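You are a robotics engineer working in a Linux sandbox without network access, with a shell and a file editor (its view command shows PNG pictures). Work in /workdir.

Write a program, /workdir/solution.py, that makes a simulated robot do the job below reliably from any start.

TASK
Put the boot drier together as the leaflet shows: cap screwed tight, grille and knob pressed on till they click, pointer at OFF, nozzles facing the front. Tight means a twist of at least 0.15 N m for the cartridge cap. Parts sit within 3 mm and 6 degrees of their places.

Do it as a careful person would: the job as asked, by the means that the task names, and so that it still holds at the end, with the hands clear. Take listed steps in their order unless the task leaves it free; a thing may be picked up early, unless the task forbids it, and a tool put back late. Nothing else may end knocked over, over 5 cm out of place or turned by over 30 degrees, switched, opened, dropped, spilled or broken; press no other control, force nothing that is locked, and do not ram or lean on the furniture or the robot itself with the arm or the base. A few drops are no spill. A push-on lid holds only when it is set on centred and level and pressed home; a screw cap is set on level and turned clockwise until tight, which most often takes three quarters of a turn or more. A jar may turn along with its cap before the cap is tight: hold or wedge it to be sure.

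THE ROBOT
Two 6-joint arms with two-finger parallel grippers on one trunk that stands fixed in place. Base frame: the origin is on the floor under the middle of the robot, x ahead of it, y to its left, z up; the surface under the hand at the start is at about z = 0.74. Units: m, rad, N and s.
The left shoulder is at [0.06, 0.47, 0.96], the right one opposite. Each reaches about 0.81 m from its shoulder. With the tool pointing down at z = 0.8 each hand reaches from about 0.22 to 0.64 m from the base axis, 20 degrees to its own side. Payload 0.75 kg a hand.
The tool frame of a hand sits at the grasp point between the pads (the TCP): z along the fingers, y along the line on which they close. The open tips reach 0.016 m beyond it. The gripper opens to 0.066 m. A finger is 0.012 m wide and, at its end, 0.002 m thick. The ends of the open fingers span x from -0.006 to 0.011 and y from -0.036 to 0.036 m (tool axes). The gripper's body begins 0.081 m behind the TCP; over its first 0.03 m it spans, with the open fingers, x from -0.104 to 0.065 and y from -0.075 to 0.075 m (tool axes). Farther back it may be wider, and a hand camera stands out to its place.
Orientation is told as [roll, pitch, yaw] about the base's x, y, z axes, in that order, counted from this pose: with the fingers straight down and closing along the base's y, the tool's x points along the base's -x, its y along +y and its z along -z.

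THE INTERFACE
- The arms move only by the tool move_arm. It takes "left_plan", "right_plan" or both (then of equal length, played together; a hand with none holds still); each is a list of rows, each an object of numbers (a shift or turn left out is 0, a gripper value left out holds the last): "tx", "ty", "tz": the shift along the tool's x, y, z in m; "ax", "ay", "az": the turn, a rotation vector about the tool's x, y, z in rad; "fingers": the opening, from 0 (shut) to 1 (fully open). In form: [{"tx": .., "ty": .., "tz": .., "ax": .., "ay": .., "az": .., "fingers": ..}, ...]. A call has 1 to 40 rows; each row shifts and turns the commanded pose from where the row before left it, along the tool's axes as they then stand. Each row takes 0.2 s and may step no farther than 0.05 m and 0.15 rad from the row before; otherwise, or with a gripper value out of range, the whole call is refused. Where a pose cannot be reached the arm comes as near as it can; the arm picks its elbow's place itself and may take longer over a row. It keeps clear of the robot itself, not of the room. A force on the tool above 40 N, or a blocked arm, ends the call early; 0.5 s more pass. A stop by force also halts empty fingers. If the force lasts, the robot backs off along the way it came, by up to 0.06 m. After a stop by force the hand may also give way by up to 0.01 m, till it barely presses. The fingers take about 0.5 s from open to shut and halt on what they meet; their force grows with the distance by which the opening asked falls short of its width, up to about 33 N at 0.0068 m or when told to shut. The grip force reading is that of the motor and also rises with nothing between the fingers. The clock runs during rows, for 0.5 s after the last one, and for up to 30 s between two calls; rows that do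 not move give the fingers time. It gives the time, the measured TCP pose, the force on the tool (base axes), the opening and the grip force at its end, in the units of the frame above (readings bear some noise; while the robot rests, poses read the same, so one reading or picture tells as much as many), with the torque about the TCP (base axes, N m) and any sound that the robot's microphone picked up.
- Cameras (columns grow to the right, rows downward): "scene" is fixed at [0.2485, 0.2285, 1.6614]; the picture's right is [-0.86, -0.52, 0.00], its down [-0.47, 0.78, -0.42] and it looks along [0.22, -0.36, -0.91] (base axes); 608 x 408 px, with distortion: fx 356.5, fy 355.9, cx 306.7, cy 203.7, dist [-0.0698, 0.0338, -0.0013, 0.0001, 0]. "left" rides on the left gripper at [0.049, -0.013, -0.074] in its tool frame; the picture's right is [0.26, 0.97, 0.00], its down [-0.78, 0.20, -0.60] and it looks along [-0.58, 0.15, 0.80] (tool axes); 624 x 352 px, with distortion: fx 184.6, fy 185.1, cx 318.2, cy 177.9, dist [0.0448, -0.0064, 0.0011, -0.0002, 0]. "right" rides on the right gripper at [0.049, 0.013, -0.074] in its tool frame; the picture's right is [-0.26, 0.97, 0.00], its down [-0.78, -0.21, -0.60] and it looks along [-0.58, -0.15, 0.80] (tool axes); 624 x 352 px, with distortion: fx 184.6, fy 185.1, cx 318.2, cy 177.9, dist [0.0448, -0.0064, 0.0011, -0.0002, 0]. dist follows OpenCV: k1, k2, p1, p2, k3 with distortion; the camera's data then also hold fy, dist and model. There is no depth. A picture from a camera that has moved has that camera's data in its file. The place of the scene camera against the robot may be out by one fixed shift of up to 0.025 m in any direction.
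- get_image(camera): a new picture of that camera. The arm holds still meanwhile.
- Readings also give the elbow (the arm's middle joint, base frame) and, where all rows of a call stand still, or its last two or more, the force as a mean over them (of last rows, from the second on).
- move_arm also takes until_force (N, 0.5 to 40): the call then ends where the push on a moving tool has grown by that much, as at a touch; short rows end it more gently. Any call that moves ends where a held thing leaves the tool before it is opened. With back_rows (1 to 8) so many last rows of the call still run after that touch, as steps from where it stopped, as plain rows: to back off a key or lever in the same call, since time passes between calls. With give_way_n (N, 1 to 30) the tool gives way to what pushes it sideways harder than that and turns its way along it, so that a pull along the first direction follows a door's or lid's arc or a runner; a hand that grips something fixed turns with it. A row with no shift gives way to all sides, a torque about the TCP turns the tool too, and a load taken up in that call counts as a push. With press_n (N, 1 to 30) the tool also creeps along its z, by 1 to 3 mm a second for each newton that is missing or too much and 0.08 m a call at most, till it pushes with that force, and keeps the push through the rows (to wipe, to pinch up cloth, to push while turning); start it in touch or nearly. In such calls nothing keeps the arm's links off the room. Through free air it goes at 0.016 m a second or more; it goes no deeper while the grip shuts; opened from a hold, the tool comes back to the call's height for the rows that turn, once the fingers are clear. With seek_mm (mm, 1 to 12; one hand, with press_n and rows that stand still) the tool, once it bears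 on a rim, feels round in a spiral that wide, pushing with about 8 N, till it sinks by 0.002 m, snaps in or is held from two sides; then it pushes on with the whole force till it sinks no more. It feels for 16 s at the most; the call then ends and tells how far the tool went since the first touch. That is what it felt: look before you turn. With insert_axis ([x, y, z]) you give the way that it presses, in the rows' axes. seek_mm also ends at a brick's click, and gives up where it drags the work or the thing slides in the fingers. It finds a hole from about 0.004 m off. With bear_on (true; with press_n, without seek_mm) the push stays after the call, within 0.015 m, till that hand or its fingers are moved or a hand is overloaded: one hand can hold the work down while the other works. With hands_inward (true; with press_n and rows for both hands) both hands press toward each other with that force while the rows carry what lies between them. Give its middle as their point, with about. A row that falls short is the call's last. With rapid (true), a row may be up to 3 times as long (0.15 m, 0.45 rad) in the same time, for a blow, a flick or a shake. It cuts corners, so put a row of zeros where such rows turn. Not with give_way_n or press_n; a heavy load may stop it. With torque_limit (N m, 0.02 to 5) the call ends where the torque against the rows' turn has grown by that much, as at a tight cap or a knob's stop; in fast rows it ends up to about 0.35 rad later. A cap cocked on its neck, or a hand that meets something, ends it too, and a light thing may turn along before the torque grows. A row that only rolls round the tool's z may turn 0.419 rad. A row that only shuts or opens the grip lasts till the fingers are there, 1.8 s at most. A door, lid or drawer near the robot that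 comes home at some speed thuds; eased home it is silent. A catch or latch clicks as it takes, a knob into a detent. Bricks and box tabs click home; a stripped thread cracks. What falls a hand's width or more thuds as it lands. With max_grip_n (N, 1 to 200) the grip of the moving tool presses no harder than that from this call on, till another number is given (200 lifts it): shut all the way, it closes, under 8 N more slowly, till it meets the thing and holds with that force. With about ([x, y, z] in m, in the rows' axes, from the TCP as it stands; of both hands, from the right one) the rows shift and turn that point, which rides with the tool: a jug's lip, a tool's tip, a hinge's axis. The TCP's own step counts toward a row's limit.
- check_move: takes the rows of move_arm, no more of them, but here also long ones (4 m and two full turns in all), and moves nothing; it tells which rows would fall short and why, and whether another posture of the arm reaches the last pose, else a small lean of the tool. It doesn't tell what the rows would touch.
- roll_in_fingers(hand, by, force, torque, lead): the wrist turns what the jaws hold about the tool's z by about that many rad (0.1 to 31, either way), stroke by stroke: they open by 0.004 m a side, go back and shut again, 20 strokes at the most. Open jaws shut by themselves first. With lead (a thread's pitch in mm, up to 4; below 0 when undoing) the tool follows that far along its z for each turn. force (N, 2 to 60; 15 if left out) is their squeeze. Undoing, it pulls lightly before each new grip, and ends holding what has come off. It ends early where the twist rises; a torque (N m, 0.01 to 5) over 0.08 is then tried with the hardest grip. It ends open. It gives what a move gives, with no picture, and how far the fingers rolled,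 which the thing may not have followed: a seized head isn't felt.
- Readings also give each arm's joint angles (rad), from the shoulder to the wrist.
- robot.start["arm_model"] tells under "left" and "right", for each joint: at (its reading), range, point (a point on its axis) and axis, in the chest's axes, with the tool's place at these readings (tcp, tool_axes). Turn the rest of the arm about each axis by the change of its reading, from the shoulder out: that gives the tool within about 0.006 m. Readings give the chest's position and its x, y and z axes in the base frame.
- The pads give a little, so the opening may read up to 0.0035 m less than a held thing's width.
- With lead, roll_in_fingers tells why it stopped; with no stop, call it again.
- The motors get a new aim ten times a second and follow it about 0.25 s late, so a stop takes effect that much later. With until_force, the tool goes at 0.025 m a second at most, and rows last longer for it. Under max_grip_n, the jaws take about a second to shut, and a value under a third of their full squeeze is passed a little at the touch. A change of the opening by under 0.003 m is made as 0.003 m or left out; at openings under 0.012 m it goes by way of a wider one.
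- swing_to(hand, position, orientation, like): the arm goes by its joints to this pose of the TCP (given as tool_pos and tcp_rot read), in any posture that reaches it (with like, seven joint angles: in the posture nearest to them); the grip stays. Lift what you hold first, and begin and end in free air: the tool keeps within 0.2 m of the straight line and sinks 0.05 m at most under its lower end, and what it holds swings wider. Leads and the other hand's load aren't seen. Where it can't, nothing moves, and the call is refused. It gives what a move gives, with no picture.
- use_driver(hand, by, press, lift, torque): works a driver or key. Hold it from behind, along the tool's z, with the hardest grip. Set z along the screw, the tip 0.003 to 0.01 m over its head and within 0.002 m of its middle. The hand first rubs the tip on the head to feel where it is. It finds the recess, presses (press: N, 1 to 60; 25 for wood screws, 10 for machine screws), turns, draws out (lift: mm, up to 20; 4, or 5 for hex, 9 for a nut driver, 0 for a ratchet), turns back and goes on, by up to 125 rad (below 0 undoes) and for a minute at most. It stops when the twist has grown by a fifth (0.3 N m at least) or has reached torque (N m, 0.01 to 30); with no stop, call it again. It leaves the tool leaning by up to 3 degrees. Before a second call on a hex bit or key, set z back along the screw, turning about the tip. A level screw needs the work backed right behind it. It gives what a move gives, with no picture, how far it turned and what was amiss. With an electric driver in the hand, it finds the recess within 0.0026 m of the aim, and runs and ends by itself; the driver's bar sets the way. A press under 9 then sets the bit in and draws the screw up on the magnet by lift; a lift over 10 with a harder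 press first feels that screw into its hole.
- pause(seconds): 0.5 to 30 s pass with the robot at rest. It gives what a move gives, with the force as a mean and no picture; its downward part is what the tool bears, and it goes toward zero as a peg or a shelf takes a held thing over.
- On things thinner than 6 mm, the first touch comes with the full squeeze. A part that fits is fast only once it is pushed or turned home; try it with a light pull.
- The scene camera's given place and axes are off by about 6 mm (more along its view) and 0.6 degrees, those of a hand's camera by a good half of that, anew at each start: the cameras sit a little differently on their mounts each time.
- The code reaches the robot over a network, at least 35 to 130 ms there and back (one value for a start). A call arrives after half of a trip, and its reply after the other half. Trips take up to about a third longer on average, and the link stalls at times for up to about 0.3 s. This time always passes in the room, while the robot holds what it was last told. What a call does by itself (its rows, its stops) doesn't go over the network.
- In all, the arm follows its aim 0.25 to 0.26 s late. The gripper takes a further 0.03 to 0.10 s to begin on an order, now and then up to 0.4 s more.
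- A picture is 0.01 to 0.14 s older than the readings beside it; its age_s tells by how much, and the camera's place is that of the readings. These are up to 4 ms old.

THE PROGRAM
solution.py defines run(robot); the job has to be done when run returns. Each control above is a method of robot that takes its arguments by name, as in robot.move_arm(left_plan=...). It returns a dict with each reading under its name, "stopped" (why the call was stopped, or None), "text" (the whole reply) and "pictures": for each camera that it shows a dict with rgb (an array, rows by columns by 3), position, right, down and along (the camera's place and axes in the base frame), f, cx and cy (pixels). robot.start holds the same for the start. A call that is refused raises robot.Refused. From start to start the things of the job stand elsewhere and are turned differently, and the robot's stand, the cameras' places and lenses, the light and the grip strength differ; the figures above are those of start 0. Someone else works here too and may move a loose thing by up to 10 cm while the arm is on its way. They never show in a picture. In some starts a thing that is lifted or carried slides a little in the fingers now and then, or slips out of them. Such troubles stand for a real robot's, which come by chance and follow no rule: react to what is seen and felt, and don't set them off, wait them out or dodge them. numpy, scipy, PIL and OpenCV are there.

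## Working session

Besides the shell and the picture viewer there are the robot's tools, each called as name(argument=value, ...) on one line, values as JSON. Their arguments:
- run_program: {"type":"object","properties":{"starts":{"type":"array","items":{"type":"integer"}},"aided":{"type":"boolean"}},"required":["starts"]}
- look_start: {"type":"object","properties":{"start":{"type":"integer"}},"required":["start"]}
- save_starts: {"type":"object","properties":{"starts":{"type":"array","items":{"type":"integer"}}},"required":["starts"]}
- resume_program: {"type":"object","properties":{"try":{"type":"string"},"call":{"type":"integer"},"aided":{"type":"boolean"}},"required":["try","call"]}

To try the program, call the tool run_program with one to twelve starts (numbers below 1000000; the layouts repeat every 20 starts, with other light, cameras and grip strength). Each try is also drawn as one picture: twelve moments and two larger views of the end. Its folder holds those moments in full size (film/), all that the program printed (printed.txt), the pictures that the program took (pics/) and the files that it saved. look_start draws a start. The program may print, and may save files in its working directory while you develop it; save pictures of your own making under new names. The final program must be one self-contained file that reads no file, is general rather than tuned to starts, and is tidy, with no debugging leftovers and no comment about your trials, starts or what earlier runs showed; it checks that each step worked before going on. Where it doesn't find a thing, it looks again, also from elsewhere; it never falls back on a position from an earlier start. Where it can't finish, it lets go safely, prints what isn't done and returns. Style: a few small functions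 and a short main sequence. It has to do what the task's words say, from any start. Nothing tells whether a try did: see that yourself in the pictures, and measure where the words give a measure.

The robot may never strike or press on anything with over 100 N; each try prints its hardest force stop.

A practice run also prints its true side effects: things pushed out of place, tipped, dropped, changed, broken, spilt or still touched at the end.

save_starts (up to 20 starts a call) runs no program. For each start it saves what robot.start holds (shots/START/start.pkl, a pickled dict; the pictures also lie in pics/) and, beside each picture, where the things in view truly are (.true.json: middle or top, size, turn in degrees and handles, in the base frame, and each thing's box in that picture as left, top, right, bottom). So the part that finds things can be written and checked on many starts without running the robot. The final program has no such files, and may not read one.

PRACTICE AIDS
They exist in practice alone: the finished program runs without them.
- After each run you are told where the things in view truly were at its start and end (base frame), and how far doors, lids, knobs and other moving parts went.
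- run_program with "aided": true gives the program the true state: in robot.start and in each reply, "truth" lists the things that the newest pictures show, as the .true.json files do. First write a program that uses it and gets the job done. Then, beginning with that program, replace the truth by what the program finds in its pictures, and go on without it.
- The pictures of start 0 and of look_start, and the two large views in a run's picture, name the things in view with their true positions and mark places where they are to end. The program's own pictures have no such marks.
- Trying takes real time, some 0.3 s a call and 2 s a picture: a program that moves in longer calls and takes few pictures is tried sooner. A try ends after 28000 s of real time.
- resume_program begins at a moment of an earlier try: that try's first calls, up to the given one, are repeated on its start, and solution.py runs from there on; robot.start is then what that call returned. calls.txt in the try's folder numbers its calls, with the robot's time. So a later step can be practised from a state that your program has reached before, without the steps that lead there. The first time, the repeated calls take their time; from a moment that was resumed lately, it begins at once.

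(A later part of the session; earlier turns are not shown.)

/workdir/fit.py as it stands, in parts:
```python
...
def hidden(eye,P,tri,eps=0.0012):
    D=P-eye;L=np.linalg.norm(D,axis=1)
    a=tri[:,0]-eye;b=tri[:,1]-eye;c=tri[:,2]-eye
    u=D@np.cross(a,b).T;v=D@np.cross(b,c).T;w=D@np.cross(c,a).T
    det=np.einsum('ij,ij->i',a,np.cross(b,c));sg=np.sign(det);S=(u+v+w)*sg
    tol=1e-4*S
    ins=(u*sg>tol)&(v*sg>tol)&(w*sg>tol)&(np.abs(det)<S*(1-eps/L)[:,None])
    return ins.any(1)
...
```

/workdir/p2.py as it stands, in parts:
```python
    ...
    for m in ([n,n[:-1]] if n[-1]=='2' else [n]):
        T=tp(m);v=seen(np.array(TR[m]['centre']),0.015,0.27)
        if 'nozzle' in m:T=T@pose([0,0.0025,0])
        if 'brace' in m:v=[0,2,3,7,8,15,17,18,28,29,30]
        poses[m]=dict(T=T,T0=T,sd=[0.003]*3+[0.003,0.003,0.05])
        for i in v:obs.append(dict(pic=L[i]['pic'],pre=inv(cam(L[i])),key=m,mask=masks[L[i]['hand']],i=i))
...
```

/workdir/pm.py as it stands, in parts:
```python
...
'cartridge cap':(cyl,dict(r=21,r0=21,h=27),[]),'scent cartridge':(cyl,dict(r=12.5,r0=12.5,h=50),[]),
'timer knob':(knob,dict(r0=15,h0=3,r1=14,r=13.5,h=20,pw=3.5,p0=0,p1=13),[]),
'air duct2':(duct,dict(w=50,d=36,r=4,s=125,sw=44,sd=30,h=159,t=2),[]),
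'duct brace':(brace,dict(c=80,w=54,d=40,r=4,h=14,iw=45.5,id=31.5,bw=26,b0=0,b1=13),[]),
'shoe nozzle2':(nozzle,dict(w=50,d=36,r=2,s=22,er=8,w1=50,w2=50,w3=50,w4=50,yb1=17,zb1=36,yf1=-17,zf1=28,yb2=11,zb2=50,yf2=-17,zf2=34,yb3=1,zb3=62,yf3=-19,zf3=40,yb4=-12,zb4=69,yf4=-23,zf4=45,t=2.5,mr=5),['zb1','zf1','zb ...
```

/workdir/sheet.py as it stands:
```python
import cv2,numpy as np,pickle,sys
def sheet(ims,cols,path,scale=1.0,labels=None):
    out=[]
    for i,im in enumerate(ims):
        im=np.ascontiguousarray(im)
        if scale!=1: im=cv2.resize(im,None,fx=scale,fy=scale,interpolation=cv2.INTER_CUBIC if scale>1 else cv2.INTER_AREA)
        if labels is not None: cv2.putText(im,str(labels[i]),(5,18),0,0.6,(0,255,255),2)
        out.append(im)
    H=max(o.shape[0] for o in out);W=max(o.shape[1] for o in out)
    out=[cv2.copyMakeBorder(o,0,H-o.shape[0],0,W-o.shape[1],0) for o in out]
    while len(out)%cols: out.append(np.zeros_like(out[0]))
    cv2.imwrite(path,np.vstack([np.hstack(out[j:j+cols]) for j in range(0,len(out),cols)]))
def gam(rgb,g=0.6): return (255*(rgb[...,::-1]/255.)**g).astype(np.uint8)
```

View /workdir/v/a.png

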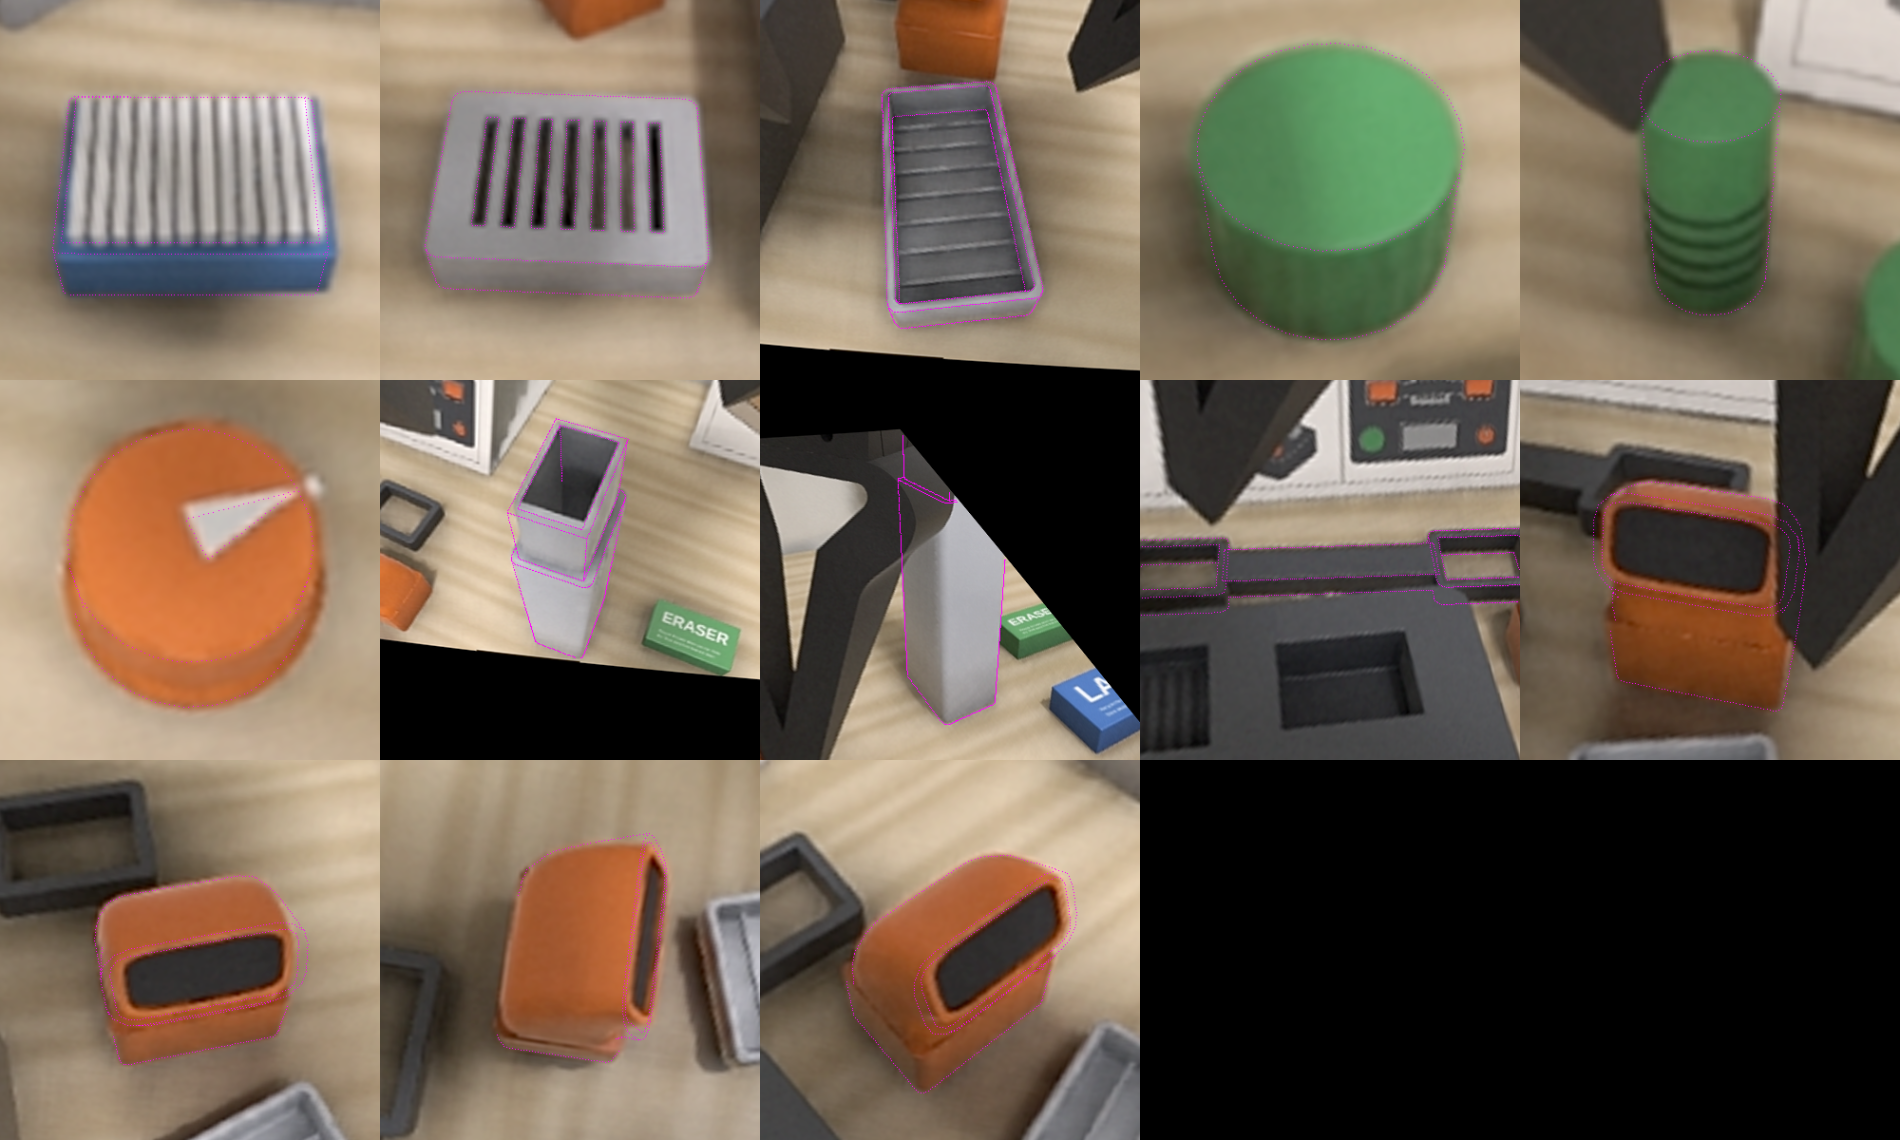

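```bash
cd /workdir; sed -i 's/sw=44,sd=30,h=159,t=2/sw=42,sd=28,h=159,t=1.5/; s/w1=50,w2=50,w3=50,w4=50/w1=49,w2=47,w3=45.5,w4=44/; s/r0=15,h0=3,r1=14,r=13.5,h=20,pw=3.5,p0=0,p1=13/r0=15,h0=3,r1=14,r=14,h=20,pw=3.5,p0=-1,p1=14/' pm.py
sed -i "s/        if 'brace' in m/        if 'knob' in m:T=T@pose(R=rz(0.25))\n        if 'brace' in m/; s/T=T@pose(\[0,0.0025,0\])/T=T@pose([0,0.0035,0])/; s/\[0.003\]\*3+\[0.003,0.003,0.05\]/[0.003,0.003,0.0001]+[0.0001,0.0001,0.05]/; s/T=tp(m);/T=tp(m)@pose([0,0,0.0004]);/" p2.py
python3 p2.py 'timer knob' 'air duct2' 'shoe nozzle2'
```

```text
timer knob {'timer knob': array([ 0. ,  0.3,  0.5, -0. , -0. , 13.3])} 5
score 0.528 r0=15.78(0.06) h0=3.00(0.50) r1=14.66(0.11) r=14.70(0.04) h=21.39(0.11) pw=3.29(0.14) p0=0.31(0.20) p1=13.89(0.44)
    [ 0.   0.3  0.5  0.   0.  13.3]
air duct2 {'air duct2': array([-0.8, -0.1,  0.7, -0. ,  0. ,  0.3]), 'air duct': array([-0.1, -0.3,  0.4,  0. , -0. ,  0.3])} 9
score 0.541 w=49.44(0.11) d=36.20(0.09) r=3.14(0.16) s=125.35(0.06) sw=41.26(0.08) sd=27.55(0.05) h=160.04(0.06) t=2.46(0.04)
    [-0.8 -0.2  0.7  0.   0.   0.3]
shoe nozzle2 {'shoe nozzle2': array([-0.3,  3.8,  0.2,  0. ,  0. ,  0.9]), 'shoe nozzle': array([-0.4,  2.9,  0.2, -0. ,  0. ,  0.4])} 23
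score 0.503 w=49.52(0.08) d=33.90(0.09) r=1.87(0.16) er=6.88(0.12) w1=48.72(0.19) w2=44.67(0.26) w3=43.45(0.23) w4=42.20(0.07) yb1=16.22(0.11) yf1=-17.28(0.15) yb2=10.82(0.07) yf2=-16.91(0.16) zb3=61.39(0.07) yf3=-18.46(0.21) yb4=-14.15(0.07) zb4=69.35(0.08) yf4=-23.06(0.04) zf4=45.35(0.07) t=2.24(0.03) mr=5.48(0.14)
    [-0.4  3.   0.2  0.   0.   0.4]
```

View /workdir/v/a.png

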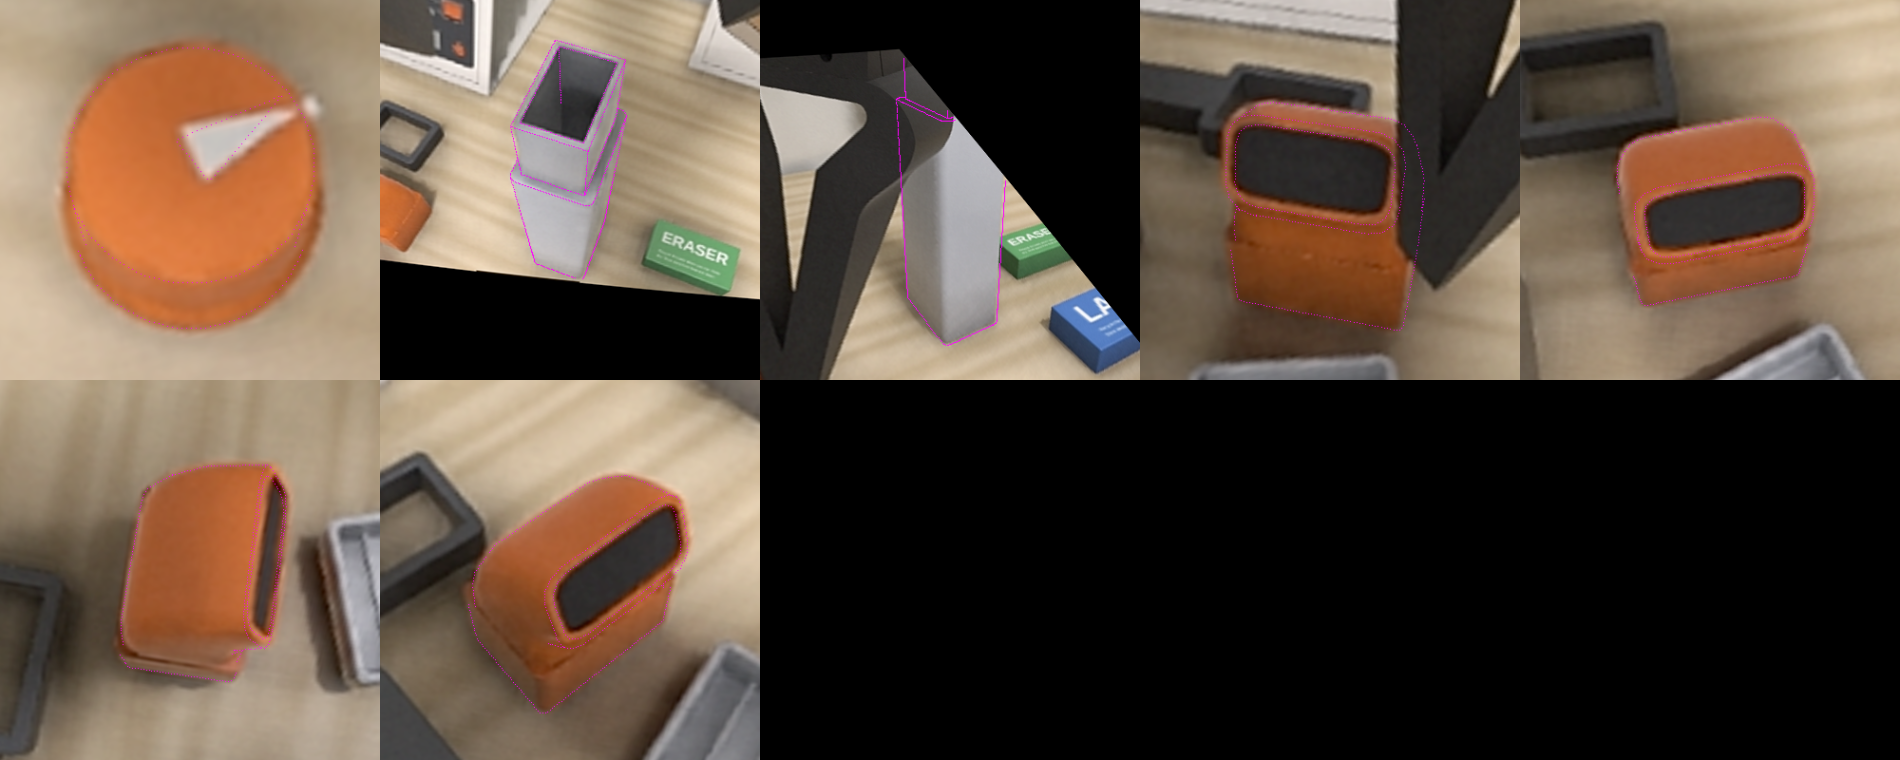

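```bash
cd /workdir; mkdir -p src; cat > src/a_geo.py <<'EOF'
"""Puts the boot drier together as its leaflet shows.

All places are in the drier's own frame as it stands at the start: x to its right, y to its
back, z up from the bench. Each arm is calibrated against the drier with its hand camera, and
every part is located by fitting a shape to the edges in that camera's pictures.
"""
import itertools

import cv2
import numpy as np
from scipy.optimize import least_squares
from scipy.spatial.transform import Rotation

MM = 0.001
DEG = np.pi / 180
UP = np.array([0.0, 0.0, 1.0])


class Trouble(Exception):
    """A step did not work out."""


# ---------------------------------------------------------------- poses

def rot(axis, angle):
    """Rotation matrix about axis 0, 1 or 2."""
    i, j = (axis + 1) % 3, (axis + 2) % 3
    R = np.eye(3)
    R[i, i] = R[j, j] = np.cos(angle)
    R[j, i] = np.sin(angle)
    R[i, j] = -R[j, i]
    return R


def pose(p=(0, 0, 0), R=np.eye(3)):
    T = np.eye(4)
    T[:3, :3], T[:3, 3] = R, p
    return T


def flat(x, y, yaw=0.0, z=0.0):
    return pose((x, y, z), rot(2, yaw))


def inv(T):
    return pose(-T[:3, :3].T @ T[:3, 3], T[:3, :3].T)


def apply(T, points):
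    return np.asarray(points) @ T[:3, :3].T + T[:3, 3]


def twist(x):
    """Pose from a shift and a rotation vector."""
    return pose(x[:3], Rotation.from_rotvec(x[3:]).as_matrix())


def untwist(T):
    return np.r_[T[:3, 3], Rotation.from_matrix(T[:3, :3]).as_rotvec()]


def raised(T, height):
    return pose(UP * height) @ T


def yaw_of(T):
    return np.arctan2(T[1, 0], T[0, 0])


def lattice(*axes):
    return np.stack(np.meshgrid(*axes, indexing="ij"), -1).reshape(-1, len(axes))


def span(reach, step):
    n = int(round(reach / step))
    return np.arange(-n, n + 1) * step


def norm(v):
    return np.linalg.norm(v, axis=-1)

EOF
cat > src/b_shapes.py <<'EOF'

# ---------------------------------------------------------------- shapes (drawn in mm)

NEVER, OUTLINE, RIDGE, VALLEY = range(4)  # when an edge shows in a picture
TOP = 61 * MM  # height of the drier's deck


def oblong(w, d, z, r=0, at=(0, 0)):
    """Ring of points round a rectangle with corners of radius r."""
    points = []
    for k, (sx, sy) in enumerate([(1, 1), (-1, 1), (-1, -1), (1, -1)]):
        for a in (k + np.linspace(0, 1, 4 if r else 1)) * np.pi / 2:
            points.append((at[0] + sx * (w / 2 - r) + r * np.cos(a),
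                           at[1] + sy * (d / 2 - r) + r * np.sin(a), z))
    return np.array(points)


def circle(r, z, at=(0, 0), n=24):
    a = np.arange(n) * 2 * np.pi / n
    return np.c_[at[0] + r * np.cos(a), at[1] + r * np.sin(a), np.full(n, z)]


def slanted(w, r, back, front):
    """Oblong ring whose back and front sides lie at the given (y, z)."""
    along = np.subtract(back, front)
    ring = oblong(w, norm(along), 0, r)
    return np.c_[ring[:, 0], np.add(back, front) / 2 + ring[:, 1:2] * along / norm(along)]


def skin(rings, kinds, closed=True):
    """Edges and triangles of the surface through the rings; kinds tells how each ring shows."""
    here = np.array(rings, float) * MM
    nxt = np.roll(here, -1, 1)
    face = np.cross(nxt[1:] - here[:-1], here[1:] - nxt[:-1])
    face /= norm(face)[..., None] + 1e-15
    m, n = here.shape[:2]
    edges, triangles = [], []
    for i, j in itertools.product(range(m), range(n)):
        edges.append((here[i, j], nxt[i, j], face[max(i - 1, 0), j], face[min(i, m - 2), j], kinds[i]))
        if i < m - 1:
            a, b = face[i, j - 1], face[i, j]
            kind = OUTLINE if a @ b > 0.6 else VALLEY if a @ (nxt[i, j] - here[i, j]) > 0 else RIDGE
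            edges.append((here[i, j], here[i + 1, j], a, b, kind))
            triangles += [(here[i, j], nxt[i, j], nxt[i + 1, j]), (here[i, j], nxt[i + 1, j], here[i + 1, j])]
    if closed:
        triangles += [(r[0], r[j], r[j + 1]) for r in (here[0], here[-1]) for j in range(1, n - 1)]
    return edges, triangles


def mark(points, closed=True):
    """A line that shows on a surface."""
    p = np.array(points, float) * MM
    return [(p[j], p[(j + 1) % len(p)], UP, UP, RIDGE) for j in range(len(p) - (not closed))], []


class Shape:
    def __init__(self, *pieces):
        edges = [e for piece in pieces for e in piece[0] if e[4] != NEVER]
        self.a, self.b, self.face_a, self.face_b, self.kind = map(np.array, zip(*edges))
        self.triangles = np.array([t for piece in pieces for t in piece[1]]).reshape(-1, 3, 3)


def pit(w, d, depth, at, floor=VALLEY):
    return skin([oblong(w, d, 61, at=at), oblong(w, d, 61 - depth, at=at)], [RIDGE, floor], False)


def brace_ring(x):
    inner, outer = (44, 30), (54, 40)
    return skin([oblong(*outer, 0, 4, (x, 0)), oblong(*outer, 14, 4, (x, 0)),
                 oblong(*inner, 14, 0.1, (x, 0)), oblong(*inner, 0, 0.1, (x, 0))], [RIDGE] * 4, False)


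def finger_marks(opening):
    """The fingers' sharp edges, in the tool frame."""
    def on(side, x, z, thick=0.0):
        return x, side * (opening / MM / 2 + 0.24 + 0.0963 * (16 - z) + thick), z
    lines = [[(-26.05, -50), (-2.5, 16.65), (7.01, 16.65)], [(-17.85, -55), (1.23, -1.29), (9.0, -40)],
             [(7.01, 16.65, 3.08), (16.83, -30, 17.33)]]
    return Shape(*[mark([on(s, *p) for p in line], False) for s in (1, -1) for line in lines])


def finger_hulls(opening):
    """Triangles round both fingers with a little margin, in the tool frame."""
    cuts = [(18, -3.7, 8, -0.8, 4), (-30, -20, 18, 3.7, 23), (-42, -24, 29, 4.8, 33), (-68, -29, 35, 7, 40)]
    half = opening / MM / 2
    return Shape(*[skin([oblong(x1 - x0, y1 - y0, z, at=((x0 + x1) / 2, s * (half + (y0 + y1) / 2)))
                         for z, x0, x1, y0, y1 in cuts], [RIDGE] * 4) for s in (1, -1)]).triangles


NECK, SHAFT = (-97, -40), (97, -43.3)
BASE = Shape(
    skin([oblong(270, 160, 6, 12), oblong(270, 160, 61, 12)], [NEVER, RIDGE], False),
    pit(51.3, 37.2, 28, (80, 40.1), NEVER), pit(51.3, 37.2, 28, (-80, 40.1), NEVER),
    pit(57.2, 43.2, 9.5, (0, 40.1)), pit(101.8, 51.8, 6.2, (0, -40)),
    skin([circle(16, 61, NECK), circle(16, 70.8, NECK), circle(13, 70.8, NECK)], [NEVER, RIDGE, RIDGE], False),
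    skin([circle(2.9, 61, SHAFT, 12), circle(2.9, 71, SHAFT, 12)], [NEVER, RIDGE]))
FILTER = Shape(skin([oblong(56, 42, 0), oblong(56, 42, 18)], [RIDGE, RIDGE]), mark(oblong(51.6, 38.4, 20)))
GRILLE = Shape(skin([oblong(65, 51, 0, 3.3), oblong(65, 51, 15.3, 3.3)], [RIDGE, RIDGE]),
               *[mark(oblong(3.1, 33.6, 15.3, at=(7 * k, 0))) for k in range(-3, 4)])
CARTRIDGE = Shape(skin([circle(12.4, 0), circle(12.4, 50)], [RIDGE, RIDGE]))
CAP = Shape(skin([circle(20.8, 0), circle(20.8, 27)], [RIDGE, RIDGE]))
CATCHER = Shape(skin([oblong(99.6, 49.8, 0, 3.4), oblong(99.6, 49.8, 18, 3.4), oblong(94.4, 44.6, 18, 2),
                      oblong(94.4, 44.6, 3, 2)], [RIDGE, RIDGE, RIDGE, VALLEY]))
KNOB = Shape(skin([circle(15, 0), circle(15, 3), circle(14, 3.5), circle(14, 20)], [RIDGE, OUTLINE, NEVER, RIDGE]),
             mark([(3.3, 0, 20), (0, 14, 20), (-3.3, 0, 20)]))
DUCT = Shape(skin([oblong(50, 36, 0, 3.2), oblong(50, 36, 125, 3.2)], [RIDGE, RIDGE]),
             skin([oblong(42, 28, 125), oblong(42, 28, 159), oblong(37.2, 23.2, 159)], [VALLEY, RIDGE, RIDGE]))
BRACE = Shape(brace_ring(80), brace_ring(-80), skin([oblong(110, 22, 1), oblong(110, 22, 14)], [RIDGE, RIDGE]))
NOZZLE = Shape(skin([oblong(49.5, 35, 0, 2), oblong(49.5, 35, 22, 2)], [RIDGE, NEVER]),
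               skin([slanted(49.5, 7, (17.5, 22), (-17.5, 22)), slanted(48.5, 7, (16.2, 36), (-17.3, 28)),
                     slanted(45, 7, (10.8, 50), (-17, 34)), slanted(43.5, 7, (1, 61.4), (-18.5, 40)),
                     slanted(42.2, 7, (-14.1, 69.2), (-23, 45.3))], [NEVER] + [OUTLINE] * 3 + [RIDGE]),
               mark(slanted(37.7, 5.5, (-14.9, 67.1), (-22.2, 47.4))))

EOF
cat > src/c_view.py <<'EOF'

# ---------------------------------------------------------------- seeing

NO_TRIANGLES = np.zeros((0, 3, 3))


def hidden(eye, points, triangles):
    """Which points lie behind any of the triangles, seen from the eye."""
    rays = points - eye
    a, b, c = (triangles[:, k] - eye for k in range(3))
    volume = np.einsum("ij,ij->i", a, np.cross(b, c))
    u, v, w = (rays @ (np.cross(p, q) * np.sign(volume)[:, None]).T for p, q in ((a, b), (b, c), (c, a)))
    total = u + v + w
    within = np.minimum(np.minimum(u, v), w) > 1e-5 * total
    return (within & (np.abs(volume) < total * (1 - 1.2 * MM / norm(rays))[:, None])).any(1)


def trust(contrast):
    return np.clip((contrast - 0.04) / 0.2, 0, 1)


class View:
    """A hand camera's picture, with the camera's pose and what the fingers hide."""

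    def __init__(self, picture, camera, fingers=NO_TRIANGLES):
        self.picture, self.camera, self.fingers = picture, camera, fingers
        self.rgb = np.asarray(picture["rgb"], np.float32)
        self.image = cv2.GaussianBlur(np.sqrt(self.rgb + 8), (0, 0), 0.6)
        self.size = np.array(self.rgb.shape[1::-1])
        self.focal = np.array([picture["f"], picture.get("fy", picture["f"])])
        self.centre = np.array([picture["cx"], picture["cy"]])
        self.distortion = np.array(picture.get("dist", np.zeros(5)), float)
        self.maps = {}

    def pixels(self, points):
        p = apply(inv(self.camera), points)
        xy = p[..., :2] / np.maximum(p[..., 2:], 1e-4)
        x, y = xy[..., 0], xy[..., 1]
        k1, k2, p1, p2, k3 = self.distortion
        r2 = np.minimum(x * x + y * y, 4.5)
        gain = 1 + r2 * (k1 + r2 * (k2 + r2 * k3))
        return np.stack([x * gain + 2 * p1 * x * y + p2 * (r2 + 2 * x * x),
                         y * gain + 2 * p2 * x * y + p1 * (r2 + 2 * y * y)], -1) * self.focal + self.centre

    def sees(self, points, screens=NO_TRIANGLES):
        """Which points are in the picture and behind neither a finger nor a screen."""
        uv = self.pixels(points)
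        seen = (uv > 3).all(-1) & (uv < self.size - 4).all(-1)
        screens = np.concatenate([screens, apply(self.camera, self.fingers)])
        seen[seen] = ~hidden(self.camera[:3, 3], points[seen], screens)
        return seen

    def lookup(self, image, points, layer=None):
        """The image's values where the points fall; its border stands for all outside."""
        uv = np.clip(np.rint(self.pixels(points)), 0, self.size - 1).astype(int)
        return image[uv[..., 1], uv[..., 0]] if layer is None else image[layer, uv[..., 1], uv[..., 0]]

    def clear(self):
        """Map that is 1 where the picture shows the room, and 0 on the fingers and its border."""
        if "clear" not in self.maps:
            w, h = self.size // 4
            uv = (lattice(np.arange(h), np.arange(w))[:, None, ::-1] + 0.5) * 4
            lens = np.array([[self.focal[0], 0, self.centre[0]], [0, self.focal[1], self.centre[1]], [0, 0, 1]])
            rays = np.c_[cv2.undistortPoints(uv, lens, self.distortion)[:, 0], np.ones(w * h)]
            free = (~hidden(np.zeros(3), rays, self.fingers)).reshape(h, w).astype(np.float32)
            free = cv2.resize(free, tuple(map(int, self.size)), interpolation=cv2.INTER_NEAREST)
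            free[[0, -1]] = free[:, [0, -1]] = 0
            self.maps["clear"] = free
        return self.maps["clear"]

    def edge_maps(self, blur):
        """For eight directions, how much each pixel looks like an edge that runs that way."""
        if blur not in self.maps:
            gx, gy = (cv2.Sobel(self.image, cv2.CV_32F, k, 1 - k) / 8 for k in (1, 0))
            xx, xy, yy = (gx * gx).mean(2), (gx * gy).mean(2), (gy * gy).mean(2)
            strength, angle = trust(np.sqrt(xx + yy)) * self.clear(), np.arctan2(2 * xy, xx - yy) / 2
            layers = [(strength * np.cos(angle - k * np.pi / 8) ** 8).astype(np.float32) for k in range(8)]
            self.maps[blur] = self.clear() * np.array(
                [cv2.GaussianBlur(m, (0, 0), blur) - cv2.GaussianBlur(m, (0, 0), 10) for m in layers])
        return self.maps[blur]

    def edge_points(self, shape, T, screens=NO_TRIANGLES, step=2.5, cull=True):
        """Points on the shape's edges that show, in its own frame, and their normals in the picture."""
        to_eye = apply(inv(T), self.camera[:3, 3]) - (shape.a + shape.b) / 2
        one, other = ((face * to_eye).sum(1) > 0 for face in (shape.face_a, shape.face_b))
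        shows = np.where(shape.kind == VALLEY, one & other, (shape.kind == RIDGE) | (one != other))
        a, along = shape.a[shows], (shape.b - shape.a)[shows]
        count = np.minimum(norm(self.pixels(apply(T, a + along)) - self.pixels(apply(T, a))), 400) / step
        ends = np.r_[0, np.cumsum(count)]
        marks = np.arange(0.5, ends[-1])
        k = np.searchsorted(ends, marks) - 1
        points, along = a[k] + along[k] * ((marks - ends[k]) / count[k])[:, None], along[k]
        placed, own = apply(T, points), apply(T, shape.triangles)
        keep = (self.sees(placed, np.concatenate([screens, own])) if cull
                else ~hidden(self.camera[:3, 3], placed, own))
        points, along = points[keep], along[keep]
        tangent = self.pixels(apply(T, points + 1e-3 * along)) - self.pixels(apply(T, points))
        return points, tangent[:, ::-1] * [-1, 1] / (norm(tangent)[:, None] + 1e-12)

    def edges_near(self, uv, normal, reach):
        """Distance along each normal to the likeliest edge within reach, and that edge's weight."""
        s = np.arange(-reach - 1, reach + 1.01, 0.5)
        profile = 0
        for aside in (-1.2, 0, 1.2):
            at = uv[:, None] + normal[:, None] * s[:, None] + aside * (normal[:, None, ::-1] * [1, -1])
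            profile += cv2.remap(self.image, at.astype(np.float32), None, cv2.INTER_CUBIC,
                                 borderMode=cv2.BORDER_REPLICATE) / 3
        slope = np.sqrt(((profile[:, 2:] - profile[:, :-2]) ** 2).mean(2))
        left, mid, right, s = slope[:, :-2], slope[:, 1:-1], slope[:, 2:], s[2:-2]
        merit = ((mid >= left) & (mid > right)) * np.sqrt(mid) * np.exp(-0.5 * (s / (0.7 * reach)) ** 2)
        best, found = (np.arange(len(uv)), merit.argmax(1)), merit.max(1) > 0
        nudge = 0.25 * (left - right)[best] / np.minimum((left - 2 * mid + right)[best], -1e-9)
        return (s[best[1]] + nudge) * found, trust(mid[best]) * found


class Fit:
    """A shape's pose fitted to a view, from a first guess.

    slack is how far the pose may plausibly lie from the expected one: three shifts and three
    turns along the axes of the frame pivot (given in the shape's frame).
    """

    def __init__(self, view, shape, guess, slack, screens=NO_TRIANGLES, reaches=(4, 3, 2, 2),
                 pivot=np.eye(4), expected=None):
        home = (guess if expected is None else expected) @ pivot
        frame, prior = guess @ pivot, 1 / np.square(slack)
        self.pose, self.score, self.count, self.weight = guess, 0.0, 0, np.zeros((6, 6))
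        for reach in reaches:
            points, normal = view.edge_points(shape, frame @ inv(pivot), screens)
            if len(points) < 12:
                return
            points = apply(inv(pivot), points)
            uv = view.pixels(apply(frame, points))
            distance, weight = view.edges_near(uv, normal, reach)
            moved = [view.pixels(apply(frame @ twist(x), points)) for x in np.eye(6) * 1e-5]
            slopes = ((moved - uv) * normal).sum(2).T / 1e-5
            off, step = untwist(inv(home) @ frame), np.zeros(6)
            for _ in range(5):
                w = weight / (1 + ((distance - slopes @ step) / (0.3 * reach)) ** 2) ** 2
                information = slopes.T @ (w[:, None] * slopes)
                step = np.linalg.solve(information + np.diag(prior), slopes.T @ (w * distance) - prior * off)
            frame = frame @ twist(step)
        self.pose, self.count, self.weight = frame @ inv(pivot), len(points), information
        self.score = float((weight * np.exp(-0.5 * ((distance - slopes @ step) / 0.6) ** 2)).mean())


def likely_poses(view, shape, guesses, shifts, screens=NO_TRIANGLES, keep=4, blur=1.5, cull=True):
    """The guesses, each shifted in every given way, that best match the picture's edges."""
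    ranked = []
    for T in guesses:
        points, normal = view.edge_points(shape, T, screens, 4, cull)
        way = np.rint(np.arctan2(normal[:, 1], normal[:, 0]) * 8 / np.pi).astype(int) % 8
        merit = view.lookup(view.edge_maps(blur), apply(T, points) + shifts[:, None], way).sum(1)
        for _ in range(2):
            shift = shifts[merit.argmax()]
            ranked.append((merit.max(), pose(shift) @ T))
            merit[norm(shifts - shift) < 3.5 * MM] = -np.inf
    return [T for _, T in sorted(ranked, key=lambda r: -r[0])[:keep]]


def best_fit(view, shape, guesses, slack, screens=NO_TRIANGLES, **options):
    fits = [Fit(view, shape, T, slack, screens, **options) for T in guesses]
    return max(fits, key=lambda fit: fit.score * fit.count ** 0.5)

EOF
cat > t1.py <<'EOF'
import pickle,time,sys
exec(''.join(open(f'src/{n}.py').read() for n in('a_geo','b_shapes','c_view')))
np.set_printoptions(precision=4,suppress=True,linewidth=170)
from sheet import *
L,XT=pickle.load(open('views0.pkl','rb'))
F=[l for l in pickle.load(open('runs/005_start0/log.pkl','rb')) if l['tag']=='fing']
ims=[]
for i in(0,2,5,6,9,11):
    l=F[i];h=l['hand'];v=View(l['pic'],np.eye(4),apply(inv(XT[h]),finger_hulls(l['read'][h+'_opening'])))
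    im=gam(l['pic']['rgb']);im[...,2]=np.where(v.clear()>0,im[...,2],200);ims.append(im)
sheet(ims,3,'v/a.png',0.8)
for i in (0,3,37,44):
    l=L[i];v=View(l['pic'],l['Tb'],apply(inv(XT[l['hand']]),finger_hulls(0.066)));B=flat(0.446,-0.02,-89*DEG,0.74)
    t=time.time();f=Fit(v,BASE,B,[0.01]*3+[0.1]*3);print(time.time()-t,f.score,f.count,untwist(inv(B)@f.pose)*1000)
EOF
python3 t1.py
```

```text
0.02048492431640625 0.921473752504248 686 [-0.0165  0.1979 -0.0008  3.3447  0.0665 -0.6742]
0.023449420928955078 0.8502838337979087 846 [ 0.0788 -0.1035  0.1069 -1.8594 -0.0619  0.4435]
0.02313971519470215 0.8298315269957589 895 [ 0.0243 -0.2104  0.144  -1.8437  0.6504 -1.0442]
0.018980979919433594 0.8625238697855623 719 [-0.0181 -0.0397  0.0686 -1.4032 -1.3445 -0.9532]
```

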